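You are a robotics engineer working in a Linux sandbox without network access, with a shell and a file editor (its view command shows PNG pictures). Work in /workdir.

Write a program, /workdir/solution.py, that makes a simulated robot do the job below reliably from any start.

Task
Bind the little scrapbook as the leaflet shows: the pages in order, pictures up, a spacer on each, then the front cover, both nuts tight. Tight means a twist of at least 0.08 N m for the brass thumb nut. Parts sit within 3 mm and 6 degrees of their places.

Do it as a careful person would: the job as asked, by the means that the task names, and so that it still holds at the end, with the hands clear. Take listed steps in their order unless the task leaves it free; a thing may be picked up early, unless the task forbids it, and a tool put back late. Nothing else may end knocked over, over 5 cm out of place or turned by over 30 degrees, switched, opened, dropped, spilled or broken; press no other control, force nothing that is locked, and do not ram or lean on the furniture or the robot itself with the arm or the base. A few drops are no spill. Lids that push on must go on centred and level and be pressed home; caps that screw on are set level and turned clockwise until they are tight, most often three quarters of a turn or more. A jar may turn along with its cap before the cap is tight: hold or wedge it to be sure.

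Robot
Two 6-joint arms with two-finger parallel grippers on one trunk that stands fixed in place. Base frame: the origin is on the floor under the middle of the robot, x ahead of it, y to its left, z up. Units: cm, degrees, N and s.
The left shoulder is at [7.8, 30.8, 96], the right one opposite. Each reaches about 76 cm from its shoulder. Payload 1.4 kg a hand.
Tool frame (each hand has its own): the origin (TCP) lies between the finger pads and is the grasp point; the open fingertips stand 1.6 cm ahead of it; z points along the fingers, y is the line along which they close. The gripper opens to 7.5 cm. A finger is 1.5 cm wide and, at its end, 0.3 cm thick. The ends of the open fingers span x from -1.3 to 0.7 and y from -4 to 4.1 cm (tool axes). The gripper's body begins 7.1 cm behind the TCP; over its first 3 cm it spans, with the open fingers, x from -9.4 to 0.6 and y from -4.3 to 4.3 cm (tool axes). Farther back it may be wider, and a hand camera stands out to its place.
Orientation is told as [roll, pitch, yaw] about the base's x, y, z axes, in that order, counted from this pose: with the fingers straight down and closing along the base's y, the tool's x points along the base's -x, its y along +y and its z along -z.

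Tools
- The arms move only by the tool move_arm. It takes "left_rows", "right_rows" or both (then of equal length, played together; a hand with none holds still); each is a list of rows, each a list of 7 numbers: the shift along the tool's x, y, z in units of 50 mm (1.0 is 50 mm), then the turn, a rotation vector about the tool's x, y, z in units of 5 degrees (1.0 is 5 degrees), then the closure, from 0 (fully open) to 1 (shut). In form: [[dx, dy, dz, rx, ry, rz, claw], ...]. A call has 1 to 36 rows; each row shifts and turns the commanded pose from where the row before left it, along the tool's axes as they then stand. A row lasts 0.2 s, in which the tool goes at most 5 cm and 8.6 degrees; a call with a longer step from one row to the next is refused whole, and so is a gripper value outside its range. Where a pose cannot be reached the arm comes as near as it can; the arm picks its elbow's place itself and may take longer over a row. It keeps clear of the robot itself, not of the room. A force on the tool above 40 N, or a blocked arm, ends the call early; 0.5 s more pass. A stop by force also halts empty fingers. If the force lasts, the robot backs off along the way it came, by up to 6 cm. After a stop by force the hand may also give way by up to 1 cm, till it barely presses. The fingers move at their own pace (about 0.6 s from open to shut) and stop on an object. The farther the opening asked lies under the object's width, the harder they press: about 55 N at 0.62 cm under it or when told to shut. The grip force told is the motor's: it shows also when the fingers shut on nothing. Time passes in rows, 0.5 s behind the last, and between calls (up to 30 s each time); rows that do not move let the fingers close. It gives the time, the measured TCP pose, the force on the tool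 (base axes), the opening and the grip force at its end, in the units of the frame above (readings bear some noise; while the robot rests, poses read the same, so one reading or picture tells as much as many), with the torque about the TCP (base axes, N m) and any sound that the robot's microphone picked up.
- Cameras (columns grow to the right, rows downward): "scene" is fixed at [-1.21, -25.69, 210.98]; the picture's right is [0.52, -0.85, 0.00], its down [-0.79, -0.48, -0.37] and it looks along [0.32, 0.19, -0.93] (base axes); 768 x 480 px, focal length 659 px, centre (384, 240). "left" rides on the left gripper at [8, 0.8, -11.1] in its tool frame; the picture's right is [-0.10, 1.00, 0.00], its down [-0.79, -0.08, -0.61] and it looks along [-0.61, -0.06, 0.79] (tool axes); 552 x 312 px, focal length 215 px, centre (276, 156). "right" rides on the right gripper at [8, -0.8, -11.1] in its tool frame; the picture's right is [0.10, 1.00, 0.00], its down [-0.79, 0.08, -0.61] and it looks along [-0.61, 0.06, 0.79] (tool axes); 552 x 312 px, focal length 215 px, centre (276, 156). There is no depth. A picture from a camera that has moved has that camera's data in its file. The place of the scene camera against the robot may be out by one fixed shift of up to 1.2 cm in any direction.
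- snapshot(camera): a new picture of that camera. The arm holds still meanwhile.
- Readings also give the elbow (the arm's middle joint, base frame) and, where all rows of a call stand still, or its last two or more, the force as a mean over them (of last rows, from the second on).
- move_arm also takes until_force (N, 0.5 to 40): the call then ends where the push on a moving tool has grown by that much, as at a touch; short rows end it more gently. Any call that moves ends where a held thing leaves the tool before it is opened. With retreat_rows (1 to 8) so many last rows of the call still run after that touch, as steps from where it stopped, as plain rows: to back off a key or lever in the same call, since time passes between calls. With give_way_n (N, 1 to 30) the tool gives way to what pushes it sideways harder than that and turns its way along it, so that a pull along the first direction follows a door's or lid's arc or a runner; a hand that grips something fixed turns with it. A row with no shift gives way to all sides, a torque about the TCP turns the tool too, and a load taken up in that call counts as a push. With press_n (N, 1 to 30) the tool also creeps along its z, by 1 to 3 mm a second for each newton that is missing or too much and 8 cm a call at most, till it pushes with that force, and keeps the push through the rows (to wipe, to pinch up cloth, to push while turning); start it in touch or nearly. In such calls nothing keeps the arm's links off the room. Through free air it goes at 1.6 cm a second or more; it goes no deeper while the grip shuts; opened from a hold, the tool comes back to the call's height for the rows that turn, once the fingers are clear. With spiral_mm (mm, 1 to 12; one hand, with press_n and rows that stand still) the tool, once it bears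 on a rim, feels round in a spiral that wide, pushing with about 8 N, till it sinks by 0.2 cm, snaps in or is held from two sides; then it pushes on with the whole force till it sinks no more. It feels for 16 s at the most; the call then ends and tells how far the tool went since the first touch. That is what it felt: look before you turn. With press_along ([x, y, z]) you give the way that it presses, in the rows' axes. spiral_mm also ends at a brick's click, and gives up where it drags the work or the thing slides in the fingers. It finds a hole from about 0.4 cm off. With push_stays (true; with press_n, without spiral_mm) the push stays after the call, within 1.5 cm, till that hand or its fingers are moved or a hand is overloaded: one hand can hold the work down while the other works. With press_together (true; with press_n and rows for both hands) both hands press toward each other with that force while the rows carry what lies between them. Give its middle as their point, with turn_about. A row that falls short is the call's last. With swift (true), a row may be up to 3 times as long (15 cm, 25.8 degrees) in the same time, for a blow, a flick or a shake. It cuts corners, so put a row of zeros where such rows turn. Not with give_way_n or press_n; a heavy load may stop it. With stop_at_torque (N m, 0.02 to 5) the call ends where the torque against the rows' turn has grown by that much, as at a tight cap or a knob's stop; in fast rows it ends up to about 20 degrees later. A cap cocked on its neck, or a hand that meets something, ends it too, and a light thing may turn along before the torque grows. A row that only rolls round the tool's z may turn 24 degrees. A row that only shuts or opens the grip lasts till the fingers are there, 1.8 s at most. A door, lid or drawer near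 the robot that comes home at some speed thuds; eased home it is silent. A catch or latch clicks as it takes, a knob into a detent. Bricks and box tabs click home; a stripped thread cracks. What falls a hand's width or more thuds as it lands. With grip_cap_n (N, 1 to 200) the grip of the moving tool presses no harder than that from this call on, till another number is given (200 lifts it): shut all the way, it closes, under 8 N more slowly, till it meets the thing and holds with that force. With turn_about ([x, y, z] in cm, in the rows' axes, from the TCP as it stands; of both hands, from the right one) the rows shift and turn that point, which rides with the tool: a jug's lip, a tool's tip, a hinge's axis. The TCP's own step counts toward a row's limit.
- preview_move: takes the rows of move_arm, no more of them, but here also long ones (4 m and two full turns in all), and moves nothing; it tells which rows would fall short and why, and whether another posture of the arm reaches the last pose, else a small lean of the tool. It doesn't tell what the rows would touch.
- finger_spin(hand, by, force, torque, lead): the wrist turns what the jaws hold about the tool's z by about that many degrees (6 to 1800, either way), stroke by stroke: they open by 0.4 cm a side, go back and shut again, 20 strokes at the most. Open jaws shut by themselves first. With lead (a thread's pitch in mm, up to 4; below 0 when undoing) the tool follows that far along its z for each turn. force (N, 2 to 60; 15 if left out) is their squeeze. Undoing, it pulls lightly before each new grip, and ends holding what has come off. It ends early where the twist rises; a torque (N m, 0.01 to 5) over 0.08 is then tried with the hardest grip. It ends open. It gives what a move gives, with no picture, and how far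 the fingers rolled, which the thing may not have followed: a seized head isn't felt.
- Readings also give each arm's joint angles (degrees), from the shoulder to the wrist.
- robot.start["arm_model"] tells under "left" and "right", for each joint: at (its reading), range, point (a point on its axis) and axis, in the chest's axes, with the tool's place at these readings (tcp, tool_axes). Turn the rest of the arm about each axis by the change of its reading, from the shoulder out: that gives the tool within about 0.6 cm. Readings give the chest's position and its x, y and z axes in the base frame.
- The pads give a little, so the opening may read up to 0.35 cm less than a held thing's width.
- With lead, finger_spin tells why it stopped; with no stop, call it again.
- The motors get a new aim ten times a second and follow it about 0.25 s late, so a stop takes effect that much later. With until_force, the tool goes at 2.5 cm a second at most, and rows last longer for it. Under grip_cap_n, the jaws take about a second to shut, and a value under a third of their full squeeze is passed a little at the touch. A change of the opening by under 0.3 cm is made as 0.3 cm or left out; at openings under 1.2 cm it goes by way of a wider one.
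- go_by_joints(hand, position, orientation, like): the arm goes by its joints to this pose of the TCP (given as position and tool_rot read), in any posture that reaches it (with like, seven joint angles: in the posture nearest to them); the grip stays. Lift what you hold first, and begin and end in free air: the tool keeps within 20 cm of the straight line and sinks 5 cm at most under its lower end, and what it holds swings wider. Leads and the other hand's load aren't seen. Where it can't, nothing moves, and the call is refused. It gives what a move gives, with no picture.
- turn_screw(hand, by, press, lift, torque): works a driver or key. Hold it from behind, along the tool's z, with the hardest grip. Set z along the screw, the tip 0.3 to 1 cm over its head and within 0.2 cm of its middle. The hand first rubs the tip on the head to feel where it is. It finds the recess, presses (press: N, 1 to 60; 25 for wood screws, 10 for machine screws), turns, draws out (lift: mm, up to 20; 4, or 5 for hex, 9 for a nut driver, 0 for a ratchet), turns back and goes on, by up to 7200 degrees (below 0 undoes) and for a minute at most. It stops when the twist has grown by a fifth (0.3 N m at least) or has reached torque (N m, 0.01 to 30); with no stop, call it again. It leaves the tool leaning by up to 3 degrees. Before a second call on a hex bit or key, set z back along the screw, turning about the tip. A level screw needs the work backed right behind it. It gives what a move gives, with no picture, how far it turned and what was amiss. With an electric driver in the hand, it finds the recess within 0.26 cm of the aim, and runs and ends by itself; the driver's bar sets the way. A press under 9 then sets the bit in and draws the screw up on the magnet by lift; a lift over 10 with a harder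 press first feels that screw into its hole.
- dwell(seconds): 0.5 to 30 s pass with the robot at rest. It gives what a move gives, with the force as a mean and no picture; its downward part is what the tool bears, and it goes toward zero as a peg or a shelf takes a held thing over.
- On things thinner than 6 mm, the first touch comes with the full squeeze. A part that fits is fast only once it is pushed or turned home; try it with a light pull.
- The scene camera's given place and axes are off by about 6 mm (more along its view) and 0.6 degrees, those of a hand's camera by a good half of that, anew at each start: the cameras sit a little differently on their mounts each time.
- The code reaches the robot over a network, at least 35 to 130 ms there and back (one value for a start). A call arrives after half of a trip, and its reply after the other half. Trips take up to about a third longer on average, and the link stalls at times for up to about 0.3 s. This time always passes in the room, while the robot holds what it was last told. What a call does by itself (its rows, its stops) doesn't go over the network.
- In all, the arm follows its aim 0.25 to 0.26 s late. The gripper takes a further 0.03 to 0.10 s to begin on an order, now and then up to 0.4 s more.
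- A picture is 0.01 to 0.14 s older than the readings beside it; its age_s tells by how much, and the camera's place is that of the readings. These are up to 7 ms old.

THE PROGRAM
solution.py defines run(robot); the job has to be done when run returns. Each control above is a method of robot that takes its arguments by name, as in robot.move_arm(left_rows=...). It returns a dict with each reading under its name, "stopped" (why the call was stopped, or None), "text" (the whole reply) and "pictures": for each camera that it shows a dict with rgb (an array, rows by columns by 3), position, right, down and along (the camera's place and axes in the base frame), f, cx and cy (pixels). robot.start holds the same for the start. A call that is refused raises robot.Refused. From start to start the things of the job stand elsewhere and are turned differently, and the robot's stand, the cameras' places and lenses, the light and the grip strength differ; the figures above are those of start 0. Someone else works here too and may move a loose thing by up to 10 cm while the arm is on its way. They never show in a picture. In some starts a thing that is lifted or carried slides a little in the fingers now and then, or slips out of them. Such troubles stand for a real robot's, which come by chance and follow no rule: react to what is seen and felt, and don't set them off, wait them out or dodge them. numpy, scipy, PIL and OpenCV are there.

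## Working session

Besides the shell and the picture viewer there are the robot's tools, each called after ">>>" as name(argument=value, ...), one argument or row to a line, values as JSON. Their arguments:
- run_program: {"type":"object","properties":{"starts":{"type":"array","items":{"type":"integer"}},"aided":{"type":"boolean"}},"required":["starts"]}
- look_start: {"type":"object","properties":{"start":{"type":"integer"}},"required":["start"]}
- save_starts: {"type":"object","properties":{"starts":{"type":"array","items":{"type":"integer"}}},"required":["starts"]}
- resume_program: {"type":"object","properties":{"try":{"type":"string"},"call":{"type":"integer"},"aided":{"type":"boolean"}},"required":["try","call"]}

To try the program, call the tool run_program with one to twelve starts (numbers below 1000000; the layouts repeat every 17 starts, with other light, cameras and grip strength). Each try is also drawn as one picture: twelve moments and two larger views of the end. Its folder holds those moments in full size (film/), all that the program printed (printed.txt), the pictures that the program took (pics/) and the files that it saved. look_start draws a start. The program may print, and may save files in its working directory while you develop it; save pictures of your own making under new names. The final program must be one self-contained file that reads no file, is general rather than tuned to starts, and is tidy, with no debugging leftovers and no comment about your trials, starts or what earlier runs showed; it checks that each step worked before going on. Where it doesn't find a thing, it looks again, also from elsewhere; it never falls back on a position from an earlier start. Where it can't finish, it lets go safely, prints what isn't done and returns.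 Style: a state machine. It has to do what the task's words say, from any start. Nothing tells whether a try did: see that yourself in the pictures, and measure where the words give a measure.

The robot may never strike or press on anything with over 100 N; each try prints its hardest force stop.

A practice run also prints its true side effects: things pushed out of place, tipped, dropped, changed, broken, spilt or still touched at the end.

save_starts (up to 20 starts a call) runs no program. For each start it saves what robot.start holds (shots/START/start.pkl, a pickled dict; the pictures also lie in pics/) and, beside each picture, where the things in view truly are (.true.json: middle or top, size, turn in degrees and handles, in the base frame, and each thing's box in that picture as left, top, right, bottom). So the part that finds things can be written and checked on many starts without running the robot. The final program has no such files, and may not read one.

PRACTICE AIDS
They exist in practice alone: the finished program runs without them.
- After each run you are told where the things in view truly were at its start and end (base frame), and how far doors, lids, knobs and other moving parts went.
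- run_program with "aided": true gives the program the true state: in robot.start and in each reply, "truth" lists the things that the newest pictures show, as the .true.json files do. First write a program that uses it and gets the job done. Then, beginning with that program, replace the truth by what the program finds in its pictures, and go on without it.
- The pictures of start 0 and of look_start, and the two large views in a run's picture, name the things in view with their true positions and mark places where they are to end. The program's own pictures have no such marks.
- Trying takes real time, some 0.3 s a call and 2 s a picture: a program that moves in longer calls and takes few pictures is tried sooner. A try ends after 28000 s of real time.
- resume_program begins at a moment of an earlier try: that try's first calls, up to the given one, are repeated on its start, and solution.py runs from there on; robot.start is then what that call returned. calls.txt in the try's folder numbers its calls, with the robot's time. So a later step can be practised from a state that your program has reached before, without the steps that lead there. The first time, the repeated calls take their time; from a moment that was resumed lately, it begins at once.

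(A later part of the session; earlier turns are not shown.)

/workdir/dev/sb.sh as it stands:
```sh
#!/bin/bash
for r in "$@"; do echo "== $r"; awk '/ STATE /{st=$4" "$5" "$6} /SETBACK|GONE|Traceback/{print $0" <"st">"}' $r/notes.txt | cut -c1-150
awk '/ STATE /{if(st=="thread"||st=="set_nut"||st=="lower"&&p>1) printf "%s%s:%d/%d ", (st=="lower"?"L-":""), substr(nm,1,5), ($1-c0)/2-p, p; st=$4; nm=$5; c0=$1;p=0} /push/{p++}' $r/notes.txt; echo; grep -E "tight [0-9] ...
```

```bash
cd /workdir; ls runs | tail -20; dev/sb.sh runs/031*; wc -l src/*.py
```

```text
026_start200030
026_start200032
026_start200034
027_start200030
028_start200025
028_start200030
029_start200022
029_start200023
029_start200029
029_start200032
030_start200026
030_start200028
030_start200034
030_start200038
031_start200024
031_start200027
031_start200031
031_start200033
031_start200034
031_start200035
== runs/031_start200024
333 500s SETBACK the nut is not seen under the hand <pick nut >
339 508s GONE nut 0.00 [2.49 -30.82 -1.01 0.13 0.34 0.01] <find nut >
blue:3/2 space:6/2 yello:4/1 space:5/2 green:6/4 space:6/2 pink:2/1 space:6/2 front:2/1 nut:5/2 nut:1/1 
tight 16;tight 13;tight 1;pinch 5.71;
== runs/031_start200027
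223 332s SETBACK the pink page does not lie on the stack <check_seat pink page>
323 476s SETBACK the nut does not lie as it seemed to <pick nut >
blue:3/1 space:5/2 yello:2/1 space:2/1 green:4/1 space:2/1 pink:3/1 space:5/2 front:6/2 nut:1/1 nut:5/1 
tight 18;tight 13;tight 1;pinch 5.73;
== runs/031_start200031
130 210s SETBACK the spacer is not seen in the hand <thread spacer >
143 227s SETBACK the spacer is not seen in the hand <thread spacer >
blue:5/1 space:7/2 yello:1/1 space:1/0 space:3/0 space:9/6 green:3/2 space:2/1 pink:11/2 space:4/1 front:1/1 nut:6/1 nut:3/1 
tight 18;tight 13;tight 1;pinch 5.71;
== runs/031_start200033
blue:1/1 space:5/2 yello:4/4 space:2/1 green:6/3 space:2/1 pink:9/3 space:2/2 front:2/1 nut:4/2 nut:2/1 
tight 21;tight 16;tight 1;pinch 5.77;
== runs/031_start200034
241 342s SETBACK the pink page does not lie on the stack <check_seat pink page>
blue:3/1 space:5/2 yello:5/1 space:1/1 green:5/1 space:7/3 pink:3/1 space:6/1 front:2/1 nut:3/1 nut:3/1 
tight 13;tight 13;tight 1;pinch 5.70;
== runs/031_start200035
blue:4/2 space:6/3 yello:5/2 space:2/1 green:2/1 space:5/2 pink:5/2 space:2/1 front:2/1 nut:4/1 nut:4/1 
tight 17;tight 15;tight 1;pinch 5.70;
    84 src/a_geom.py
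    80 src/b_belief.py
   238 src/c_models.py
   251 src/d_vision.py
   245 src/e_arm.py
   353 src/f_scene.py
   229 src/g_plan.py
   518 src/h_job.py
  1998 total
```

```bash
cd /workdir; cat src/h_job.py
```

```text
# ---------------------------------------------------------------- the job

ORDER = [name for colour in PAGES for name in (colour + ' page', 'spacer')]
ORDER += ['front cover', 'nut', 'nut', 'retightening', 'squaring']
TABLE_SPOTS = ((47, 6), (47, -12), (38, 15), (56, 0), (38, -25))
BOARD_SPOTS = ((-3, 18), (-3, -14), (-3, -33))
OUTER_SPOTS = ((-14, -8), (6, 2), (4, -24), (-14, -32), (2, -46), (-14, 20), (4, 30), (-14, -48))
SQUARING_SQUEEZE, FLAT_SQUEEZE, NUT_SQUEEZE, TIGHT_TWIST = 8, 14, 40, 0.15
MOST_SETBACKS, MOST_ATTEMPTS, MOST_STROKES = 14, 24, 90


def note(*words):
    pass


class Job:
    """The state machine: each state does one step, checks it and names the next state."""

    def __init__(self, robot):
        self.robot, self.scene = robot, Scene(robot)
        self.todo, self.setbacks, self.chance = list(ORDER), 0, np.random.default_rng(0)
        self.part = self.arm = self.grip = self.after_pick = self.last_place = self.course = self.sweep = None
        self.drift, self.turned, self.strokes, self.firm_strokes = np.zeros(3), 0, 0, 0
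        self.state = self.start

    def run(self):
        while self.state:
            note('STATE', self.state.__name__, self.part and self.part.name)
            try:
                self.state = self.state()
            except (Setback, self.robot.Refused) as setback:
                note('SETBACK', setback)
                self.setbacks += 1
                if self.setbacks == MOST_SETBACKS:
                    print(f'Giving up: {setback}.')
                self.state = self.recover if self.setbacks < MOST_SETBACKS + 3 else None
        print('Not done: ' + ', '.join(self.todo) if self.todo else 'The scrapbook is bound.')

    # ---- looking

    def look(self):
        """Looks with the working hand, and tells whether the part at hand is seen."""
        self.scene.look(self.arm, self.part)
        return self.part is None or self.scene.sees(self.part)

    def expect(self, where):
        if not self.look():
            raise Setback(f'the {self.part.name} is not seen {where}')

    def scan(self, spot, distance=32):
        """Looks at a spot for all that is not found yet; after setbacks, from other sides too."""
        scene = self.scene
        spot = spot + self.chance.uniform(-1, 1, 3) * (1, 1, 0) * min(self.setbacks // 2 * 2, 6)
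        arms = sorted(scene.arms, key=lambda arm: np.linalg.norm(spot - arm.shoulder), reverse=self.setbacks % 4 == 3)
        views = [(arm, tool) for arm in arms if (tool := plan_view(scene, arm, spot, distance)) is not None]
        if not views:
            return
        arm, tool = views[0]
        self.use(arm)
        arm.travel(tool, TRAVEL_HEIGHT, OPEN)
        view = scene.look(arm) if scene.board_known else scene.find_board(arm.photograph())
        if not scene.board_known:
            return
        if not arm.fingers_found:
            scene.find_fingers(arm, view)
        scene.review(view)
        if self.part and not self.part.known:
            searches = [scene.search_posts] + [scene.search] * (not self.part.shape.round) + [scene.search_fallen]
            any(search(view, self.part) for search in searches)
        for part in scene.parts:
            if not part.known:
                scene.search(view, part)
        note('scan', arm.fingers_found, [part.name for part in scene.parts if not part.known])

    @property
    def post(self):
        """The foot of the post for the nut at hand: the one that it sits on, or else the farther free one."""
        if self.part.frame.parent is self.scene.book:
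            return HOLES[int(self.part.frame.local[0, 3] > 0)]
        return HOLES[int(not any(nut.bound and nut.frame.local[0, 3] > 0 for nut in self.scene.nuts))]

    def hole_offsets(self):
        """Where the holes of the part at hand are, each told from the foot of its post."""
        place = self.scene.in_book(self.part)
        if self.part.shape.round:
            return place[None, :3, 3] - self.post
        return np.array(sorted(apply(place, HOLES), key=lambda hole: hole[0])) - HOLES

    def off_middle(self):
        return self.hole_offsets().mean(0) * (1, 1, 0)

    def holes(self, aside=0):
        """How far the holes miss their posts sideways, and the heights of the lower and the upper one."""
        offsets = self.hole_offsets() + aside
        note('holes', offsets.mean(0), offsets[:, 2].max() - offsets[:, 2].min(), self.scene.matches.get(self.part), self.arm.reply[self.arm.name + '_contact_force'][2])
        return np.hypot(*offsets[:, :2].T).max(), offsets[:, 2].min(), offsets[:, 2].max()

    def seated(self):
        miss, _, high = self.holes()
        return miss < 0.3 and high < self.scene.stack_top + 0.22 and tilt(self.scene.in_book(self.part)) < 4

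    def on_posts(self):
        miss, _, high = self.holes()
        return miss < 0.3 and high < POST_TOP - 0.35

    def threaded(self):
        """Whether the nut at hand may have caught its thread; all the more so if it is not seen well."""
        miss, low, _ = self.holes()
        doubt = 0.3 * (self.scene.matches.get(self.part, 0) < GOOD_MATCH)
        return miss < 0.3 + doubt and low < POST_TOP + 0.1 + doubt

    # ---- moving

    def park(self, arm):
        side = np.sign(arm.shoulder[1])
        arm.travel(pose(hand_turn(0, 10), (30, 37 * side, 94)), TRAVEL_HEIGHT + 3)

    def use(self, arm):
        if self.arm not in (None, arm):
            self.park(self.arm)
        self.arm = arm

    def take(self, grip):
        if grip is None:
            raise Setback(f'no hand can reach for the {self.todo[0]}')
        self.use(grip.arm)
        self.grip = grip

    def lift(self, height=2.6):
        self.arm.shift(height * Z)

    def come_over(self, tool, height, opening=None):
        self.arm.travel(self.arm.within_reach(raised(tool, height)), TRAVEL_HEIGHT, opening)
        self.arm.confirm_aim()

    def come_down(self, frame, hold, hover, tolerance):
        """Lines the hand up over a pose that is told against a frame, then lowers it there."""
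        arm = self.arm
        for _ in range(5):
            arm.approach(raised(frame.pose @ hold, hover))
            self.expect('under the hand')
            miss = change_between(arm.pose, raised(frame.pose @ hold, hover))[:3]
            note('hover', miss, self.scene.matches.get(self.part))
            if np.linalg.norm(miss) < tolerance:
                break
        for _ in range(3):
            self.lift(change_between(arm.pose, frame.pose @ hold)[2])
            self.expect('at the hand')
            miss = change_between(arm.pose, frame.pose @ hold)[:3]
            note('down', miss, self.scene.matches.get(self.part))
            if miss[2] > -0.15:
                break
        if np.linalg.norm(miss) > 0.5:
            raise Setback('the hand does not come down where it should')

    def tool_for(self, height):
        """The tool's pose that has the held part on its course over the posts, at a height."""
        return self.scene.book.pose @ pose(at=height * Z - self.drift) @ self.course @ inv(self.part.frame.local)

    def plan_course(self):
        scene, hold, obstacles = self.scene, inv(self.part.frame.local), Obstacles(self.scene, self.part)
        if self.part.shape.round:
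            ahead = pose(turn(Z, -heading(hold @ pose(FINGERS_DOWN))))
            self.sweep = plan_sweep(scene, obstacles, self.arm, self.post, ahead @ hold, 3)
            cost, self.course = sweep_cost(self.sweep, 0), pose(turn(Z, self.sweep[0]), self.post) @ ahead
        else:
            cost, self.course = plan_threading(scene, obstacles, self.arm, self.part, hold, 0)
        note('course', cost, self.course, self.sweep)
        if cost == np.inf:
            self.after_pick = self.set_down
            raise Setback(f'the posts are out of reach with this grip on the {self.part.name}')

    def align(self, clearance):
        """Brings the held part to a clearance over the posts. Gives its holes' miss sideways and their true clearance."""
        self.arm.approach(self.tool_for(POST_TOP + clearance))
        self.expect('in the hand')
        miss, low, _ = self.holes(self.drift)
        return miss, low - POST_TOP

    def push_down(self, depth, aside=np.zeros(3)):
        note('push', depth, aside)
        self.arm.shift(self.scene.book.pose[:3, :3] @ aside - depth * Z)
        self.part.loosen(0.02, 2)
        self.look()

    def learn_drift(self, before):
        """A push that has missed tells how the hand strays sideways on its way down."""
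        self.drift = np.clip(0.4 * self.drift + 0.6 * (self.off_middle() - before), -0.12, 0.12)

    def gauge(self, lowest, highest):
        """Pictures tell badly how far a held part is from the camera; the height at which it meets a post tells it."""
        low, ray = self.holes()[1], self.part.middle - self.arm.camera.pose[:3, 3]
        if not lowest < low < highest and self.scene.matches.get(self.part, 0) > GOOD_MATCH:
            correction = self.arm.pose[:3, :3].T @ ray * np.clip(POST_TOP - 0.08 - low, -0.4, 0.4) / ray[2]
            self.part.frame.anchor = pose(at=correction) @ self.part.frame.anchor

    def twist(self, degrees, aside=np.zeros(3)):
        """Turns the hand clockwise about the post, pressing lightly. Tells whether the twist rose."""
        arm, axis = self.arm, pose(at=apply(self.scene.book.pose, self.post))
        start = pose(at=self.scene.book.pose[:3, :3] @ aside) @ arm.pose
        angles = np.linspace(0, degrees, int(abs(degrees) / 7.5) + 2)[1:]
        firm = False
        try:
            arm.glide([raised(axis @ pose(turn(Z, -angle)) @ inv(axis) @ start, -0.7) for angle in angles],
                      grip=NUT_SQUEEZE, stop_at_torque=TIGHT_TWIST)
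        except Stopped:
            firm = 'torque' in (arm.reply['stopped'] or '')
            if not firm:
                raise
        if abs(arm.width - 2 * NUT_RADIUS) > 0.3:
            raise Setback('the fingers do not hold the nut')
        self.turned = (heading(start @ inv(arm.pose)) - degrees / 2 + 180) % 360 - 180 + degrees / 2
        note('twist', self.turned, arm.width, firm, arm.reply[arm.name + '_wrist_torque'][2])
        return firm

    def grip_for(self, side, height=0.0):
        """The tool's pose round the nut on its post."""
        return self.scene.book.pose @ pose(turn(Z, side), self.post + (self.part.frame.local[2, 3] + height) * Z) @ self.grip.hold

    def done(self):
        self.todo.pop(0)
        self.part, self.last_place, self.setbacks = None, None, 0
        self.strokes = self.firm_strokes = 0
        return self.choose

    # ---- states: finding and taking a part

    def start(self):
        for arm in self.scene.arms:
            arm.confirm_aim()
            self.park(arm)
        return self.survey

    def survey(self):
        for spot in TABLE_SPOTS:
            if not self.scene.board_known:
                self.scan(np.array([*spot, BOOK_HEIGHT]))
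        if not self.scene.board_known:
            raise Setback('the book is not found')
        for spot in BOARD_SPOTS:
            self.scan(apply(self.scene.board.pose, (*spot, 0)))
        return self.choose

    def choose(self):
        scene = self.scene
        if not self.todo:
            return self.finish
        if self.todo[0] == 'squaring':
            return self.square
        if self.part is None and self.todo[0] == 'retightening':
            self.part, self.firm_strokes = max(scene.nuts, key=lambda nut: nut.frame.local[0, 3]), 1
        elif self.part is None:
            self.part = min((part for part in scene.parts if part.name == self.todo[0] and not part.bound),
                            key=lambda part: (not part.known, not part.level_known, np.linalg.norm(part.frame.local[:2, 3])))
        part = self.part
        if not part.known:
            return self.find
        self.last_place = part.middle
        if part.frame.parent is scene.book and (part.shape.round or self.seated()):
            return self.reach_nut if part.shape.round else self.check_seat
        grip = plan_nut_grip(scene, part, self.post) if part.shape.round else plan_flat_grip(scene, part)
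        self.after_pick = self.carry if grip else self.set_down
        grip = grip or plan_relay_grip(scene, part)
        if grip is None:
            part.forget()
        self.take(grip)
        note('grip', self.arm.name, self.after_pick.__name__, self.grip.hold, self.grip.width, self.grip.opening)
        return self.pick

    def find(self):
        """Looks where the part at hand was last, and then farther and farther round."""
        board, book = self.scene.board.pose, apply(self.scene.book.pose, -3 * Y)
        spots = [book] + [apply(board, (*spot, 0)) for spot in BOARD_SPOTS + OUTER_SPOTS]
        last = book if self.last_place is None else np.r_[self.last_place[:2], BOOK_HEIGHT]
        for index, spot in enumerate([last] + sorted(spots, key=lambda spot: np.linalg.norm(spot - last))):
            self.scan(spot, 32 if index else 26)
            if self.part is None or self.part.known:
                return self.inspect
        raise Setback(f'the {self.part.name} is not found')

    def inspect(self):
        """Looks from two more sides at a part that is not plainly lying flat, to tell its height."""
        for aside in (-6 * Y, 6 * Y):
            if self.part and self.part.frame.parent is self.scene.board and not self.part.level_known:
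                self.scan(self.part.middle + aside, 24)
        return self.choose

    def pick(self):
        scene, arm, part, grip = self.scene, self.arm, self.part, self.grip
        self.come_over(part.pose @ grip.hold, 4, grip.opening)
        view = scene.look(arm, part)
        if not scene.confirm(view, part):
            raise Setback(f'the {part.name} does not lie as it seemed to')
        self.come_down(part.frame, grip.hold, 1.3, 0.16 if part.shape.round else 0.22)
        arm.grip(NUT_SQUEEZE if part.shape.round else FLAT_SQUEEZE)
        closing = np.abs(part.frame.parent.pose[:3, :3].T @ arm.pose[:3, 1])
        part.frame.loosen(0.15 * closing + (0.02, 0.02, 0), 0 if part.shape.round else (0.5, 0.5, 2))
        self.look()
        note('shut', arm.width, arm.reply[arm.name + '_finger_force'], part.frame.local, scene.matches.get(part))
        if abs(arm.width - grip.width) > 0.4:
            part.forget()
            raise Setback(f'the fingers did not close on the {part.name}')
        part.frame.hand_to(arm)
        part.frame.anchor = pose(at=-apply(part.frame.local, grip.hold[:3, 3])[1] * Y) @ part.frame.anchor
        part.level_known = False
        if not part.shape.round and self.on_posts():
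            return self.lower
        self.lift()
        self.expect('in the hand')
        note('lifted', arm.width, inv(part.frame.local) @ inv(grip.hold), scene.matches.get(part))
        return self.after_pick

    def set_down(self):
        """Lays the held part on a free place, to take it anew. A nut is turned toward upright on the way."""
        scene, arm, part = self.scene, self.arm, self.part
        grip = self.grip._replace(hold=inv(part.frame.local))
        cost, tool = plan_set_down(scene, Obstacles(scene, part), part, grip)
        if tool is None:
            raise Setback(f'there is no place for the {part.name}')
        hold = inv(scene.board.pose) @ tool
        note('set down', cost, hold @ inv(grip.hold))
        self.come_over(tool, 2)
        for _ in range(2):
            arm.approach(raised(scene.board.pose @ hold, 0.6))
            self.look()
        self.lift(change_between(arm.pose, scene.board.pose @ hold)[2])
        arm.release(min(grip.width + 1.4, OPEN))
        self.last_place = part.middle
        part.forget()
        self.lift()
        self.setbacks += 1
        return self.find if self.setbacks < MOST_SETBACKS else self.finish

    def carry(self):
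        self.drift = np.zeros(3)
        self.plan_course()
        self.come_over(self.tool_for(POST_TOP), 2)
        if self.part.shape.round:
            self.part.shape = CROWN
        self.expect('in the hand')
        self.plan_course()
        return self.set_nut if self.part.shape.round else self.thread

    # ---- states: flat parts

    def thread(self):
        for attempt in range(MOST_ATTEMPTS):
            miss, clearance = self.align(0.35)
            if miss > 0.08 + 0.005 * min(attempt, 10) or not 0.03 < clearance < 0.6:
                continue
            before = self.off_middle()
            self.push_down(clearance + 0.9)
            miss, low, high = self.holes()
            if miss < 0.2 and high > POST_TOP - 0.35 and (low < POST_TOP - 0.15 or low > POST_TOP + 0.1):
                self.push_down(0.6)
            if self.on_posts():
                return self.lower
            self.learn_drift(before)
            self.gauge(0, POST_TOP + 0.2)
        raise Setback(f'the {self.part.name} does not go on the posts')

    def lower(self):
        """Lets the part go just over the stack, and if it can be, past the posts' shoulders, on which it might hang."""
        scene, part = self.scene, self.part
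        goal = np.clip(POST_SHOULDER - 0.35, scene.stack_top + 0.25, scene.stack_top + 0.6)
        if self.holes()[1] > goal + 0.1:
            self.push_down(self.holes()[1] - goal, -self.off_middle())
        half = 180 * round(heading(scene.in_book(part)) / 180)
        self.arm.release(OPEN)
        part.frame.put(scene.book, pose(turn(Z, half), scene.stack_top * Z), spread((0.05, 0.05, 0.08), 1))
        self.lift()
        return self.check_seat

    def check_seat(self):
        scene, part = self.scene, self.part
        self.last_place = part.middle
        scene.shake_book()
        if not self.look() or not self.seated():
            part.forget()
            raise Setback(f'the {part.name} does not lie on the stack')
        place = part.frame.local
        note('released', place, scene.matches.get(part))
        part.frame.put(scene.book, pose(turn(Z, heading(place)), (*place[:2, 3], scene.stack_top)), spread(0.03, (0.3, 0.3, 0.6)))
        part.bound = True
        return self.done()

    def square(self):
        """The holes leave the pages some play: a light pinch on their long sides lines them all up."""
        scene, front = self.scene, self.scene.stack[-1]
        self.take(plan_squaring(scene, 0.65 + 0.12 * (self.setbacks % 3)))
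        self.come_over(scene.book.pose @ self.grip.hold, 4, OPEN)
        self.look()
        self.come_down(scene.book, self.grip.hold, 2.4, 0.2)
        self.arm.grip(SQUARING_SQUEEZE)
        closed = abs(self.arm.width - self.grip.width) < 0.3
        note('pinch', self.arm.width)
        self.arm.release(OPEN)
        self.lift(4)
        for part in scene.stack:
            part.frame.put(scene.book, pose(turn(Z, 180 * round(heading(part.frame.local) / 180)), part.frame.local[2, 3] * Z),
                           spread((0.04, 0.04, 0.03), (0.3, 0.3, 1.2)))
        scene.shake_book()
        scene.look(self.arm, front)
        note('squared', scene.book.local, front.frame.local, scene.matches.get(front))
        if not closed or not scene.sees(front) or abs(apply(inv(scene.book.pose), front.middle)[0]) > 0.15:
            raise Setback('the stack is not squared')
        return self.done()

    # ---- states: nuts

    def set_nut(self):
        """The thread catches as soon as the nut meets the post; lifting it after that would lift the book."""
        for attempt in range(MOST_ATTEMPTS):
            miss, clearance = self.align(0.6)
            if not self.threaded() and (miss > 0.06 + 0.005 * min(attempt, 10) or clearance > 0.8):
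                continue
            before = self.off_middle()
            self.push_down(POST_TOP + clearance - THREAD_START + 0.6)
            if self.holes()[1] > POST_TOP + 0.08:
                self.push_down(0.6)
            self.learn_drift(before)
            self.gauge(THREAD_START - 0.18, POST_TOP + 0.08)
            if self.threaded():
                return self.start_thread
        raise Setback('the nut does not come over its post')

    def start_thread(self):
        nut, post = self.part, self.post
        self.twist(self.sweep[0] - self.sweep[1], -self.off_middle())
        self.scene.shake_book()
        self.look()
        if self.holes()[0] > 0.35:
            self.twist(-self.turned)
            raise Setback('the nut has not caught its thread')
        self.arm.release(NUT_OPENING)
        nut.frame.put(self.scene.book, pose(at=post + THREAD_START * Z), spread((0.02, 0.02, 0.05), (1, 1, 0)))
        self.lift()
        return self.reach_nut

    def reach_nut(self):
        scene, nut = self.scene, self.part
        nut.bound, self.last_place = True, nut.middle
        scene.shake_book()
        grip, self.sweep = plan_strokes(scene, nut, self.post)
        self.take(grip)
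        note('strokes', self.arm.name, self.sweep, tilt(grip.hold @ pose(FINGERS_DOWN)), nut.frame.local)
        self.come_over(self.grip_for(self.sweep[0] - 30), 2, NUT_OPENING)
        if not self.look():
            nut.forget()
            raise Setback('the nut is not on its post')
        self.arm.approach(self.grip_for(self.sweep[0] - 30, 1.2))
        return self.regrip

    def regrip(self):
        arm, first = self.arm, self.sweep[0]
        for attempt in range(8):
            now = heading(inv(self.scene.book.pose) @ arm.pose @ inv(self.grip.hold))
            back = [first - 10, first - 20] * int(now > first - 20)
            sides = np.r_[back, np.linspace(min(now, first - 20), first, int(max(first - now, 20) / 7.5) + 2)[1:]]
            arm.glide([self.grip_for(side, 0.3 * min(1, (first - side) / 25)) for side in sides])
            self.look()
            miss = change_between(self.grip_for(first), arm.pose)[:3]
            note('back', miss, self.part.frame.local[:3, 3], self.scene.matches.get(self.part))
            if np.hypot(*miss[:2]) < min(0.18 + 0.07 * attempt, 0.4) and abs(miss[2]) < min(0.22 + 0.03 * attempt, 0.32):
                return self.stroke
        raise Setback('the fingers do not come round the nut')

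    def stroke(self):
        arm, nut = self.arm, self.part
        firm = self.twist(self.sweep[0] - self.sweep[1])
        arm.release(NUT_OPENING)
        arm.confirm_aim(after_rows=120)
        self.strokes += 1
        self.firm_strokes = 0 if not firm else 1 if self.turned > 30 else self.firm_strokes + 1
        nut.frame.anchor = raised(nut.frame.anchor, -THREAD_PITCH * self.turned / 360)
        nut.frame.loosen((0, 0, 0.01), 0)
        self.scene.shake_book()
        if self.firm_strokes >= 2:
            return self.check_tight
        if self.strokes > MOST_STROKES:
            raise Setback('the nut does not come tight')
        return self.regrip

    def check_tight(self):
        self.lift()
        self.part.frame.loosen((0, 0, 0.1), 0)
        self.expect('on its post')
        note('tight', self.strokes)
        if self.holes()[1] > self.scene.stack_top + 0.25:
            raise Setback('the nut is firm but not down on the cover')
        return self.done()

    # ---- states: ending and recovering

    def finish(self):
        if self.arm:
            self.park(self.arm)

    def recover(self):
        """Gets the hand into free air. A part that it still holds is tried again or set down; one that is gone is sought."""
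        arm, part, giving_up = self.arm, self.part, self.setbacks >= MOST_SETBACKS
        if arm is None:
            return None if giving_up else self.start
        arm.play([arm.aim])
        if (part and part.held and arm.opening == 0 and abs(arm.width - self.grip.width) < 0.4
                and not (part.shape.round and self.threaded()) and self.setbacks <= MOST_SETBACKS):
            arm.rise(TRAVEL_HEIGHT)
            return self.after_pick if self.setbacks % 3 and not giving_up and self.look() else self.set_down
        if part and part.held:
            self.last_place = part.middle
            part.forget()
        arm.play([arm.joints + arm.droop], [arm.opening or min(arm.width + 1.4, OPEN)])
        arm.rise(TRAVEL_HEIGHT)
        return self.finish if giving_up else self.find if self.scene.board_known else self.survey


def run(robot):
    Job(robot).run()
```

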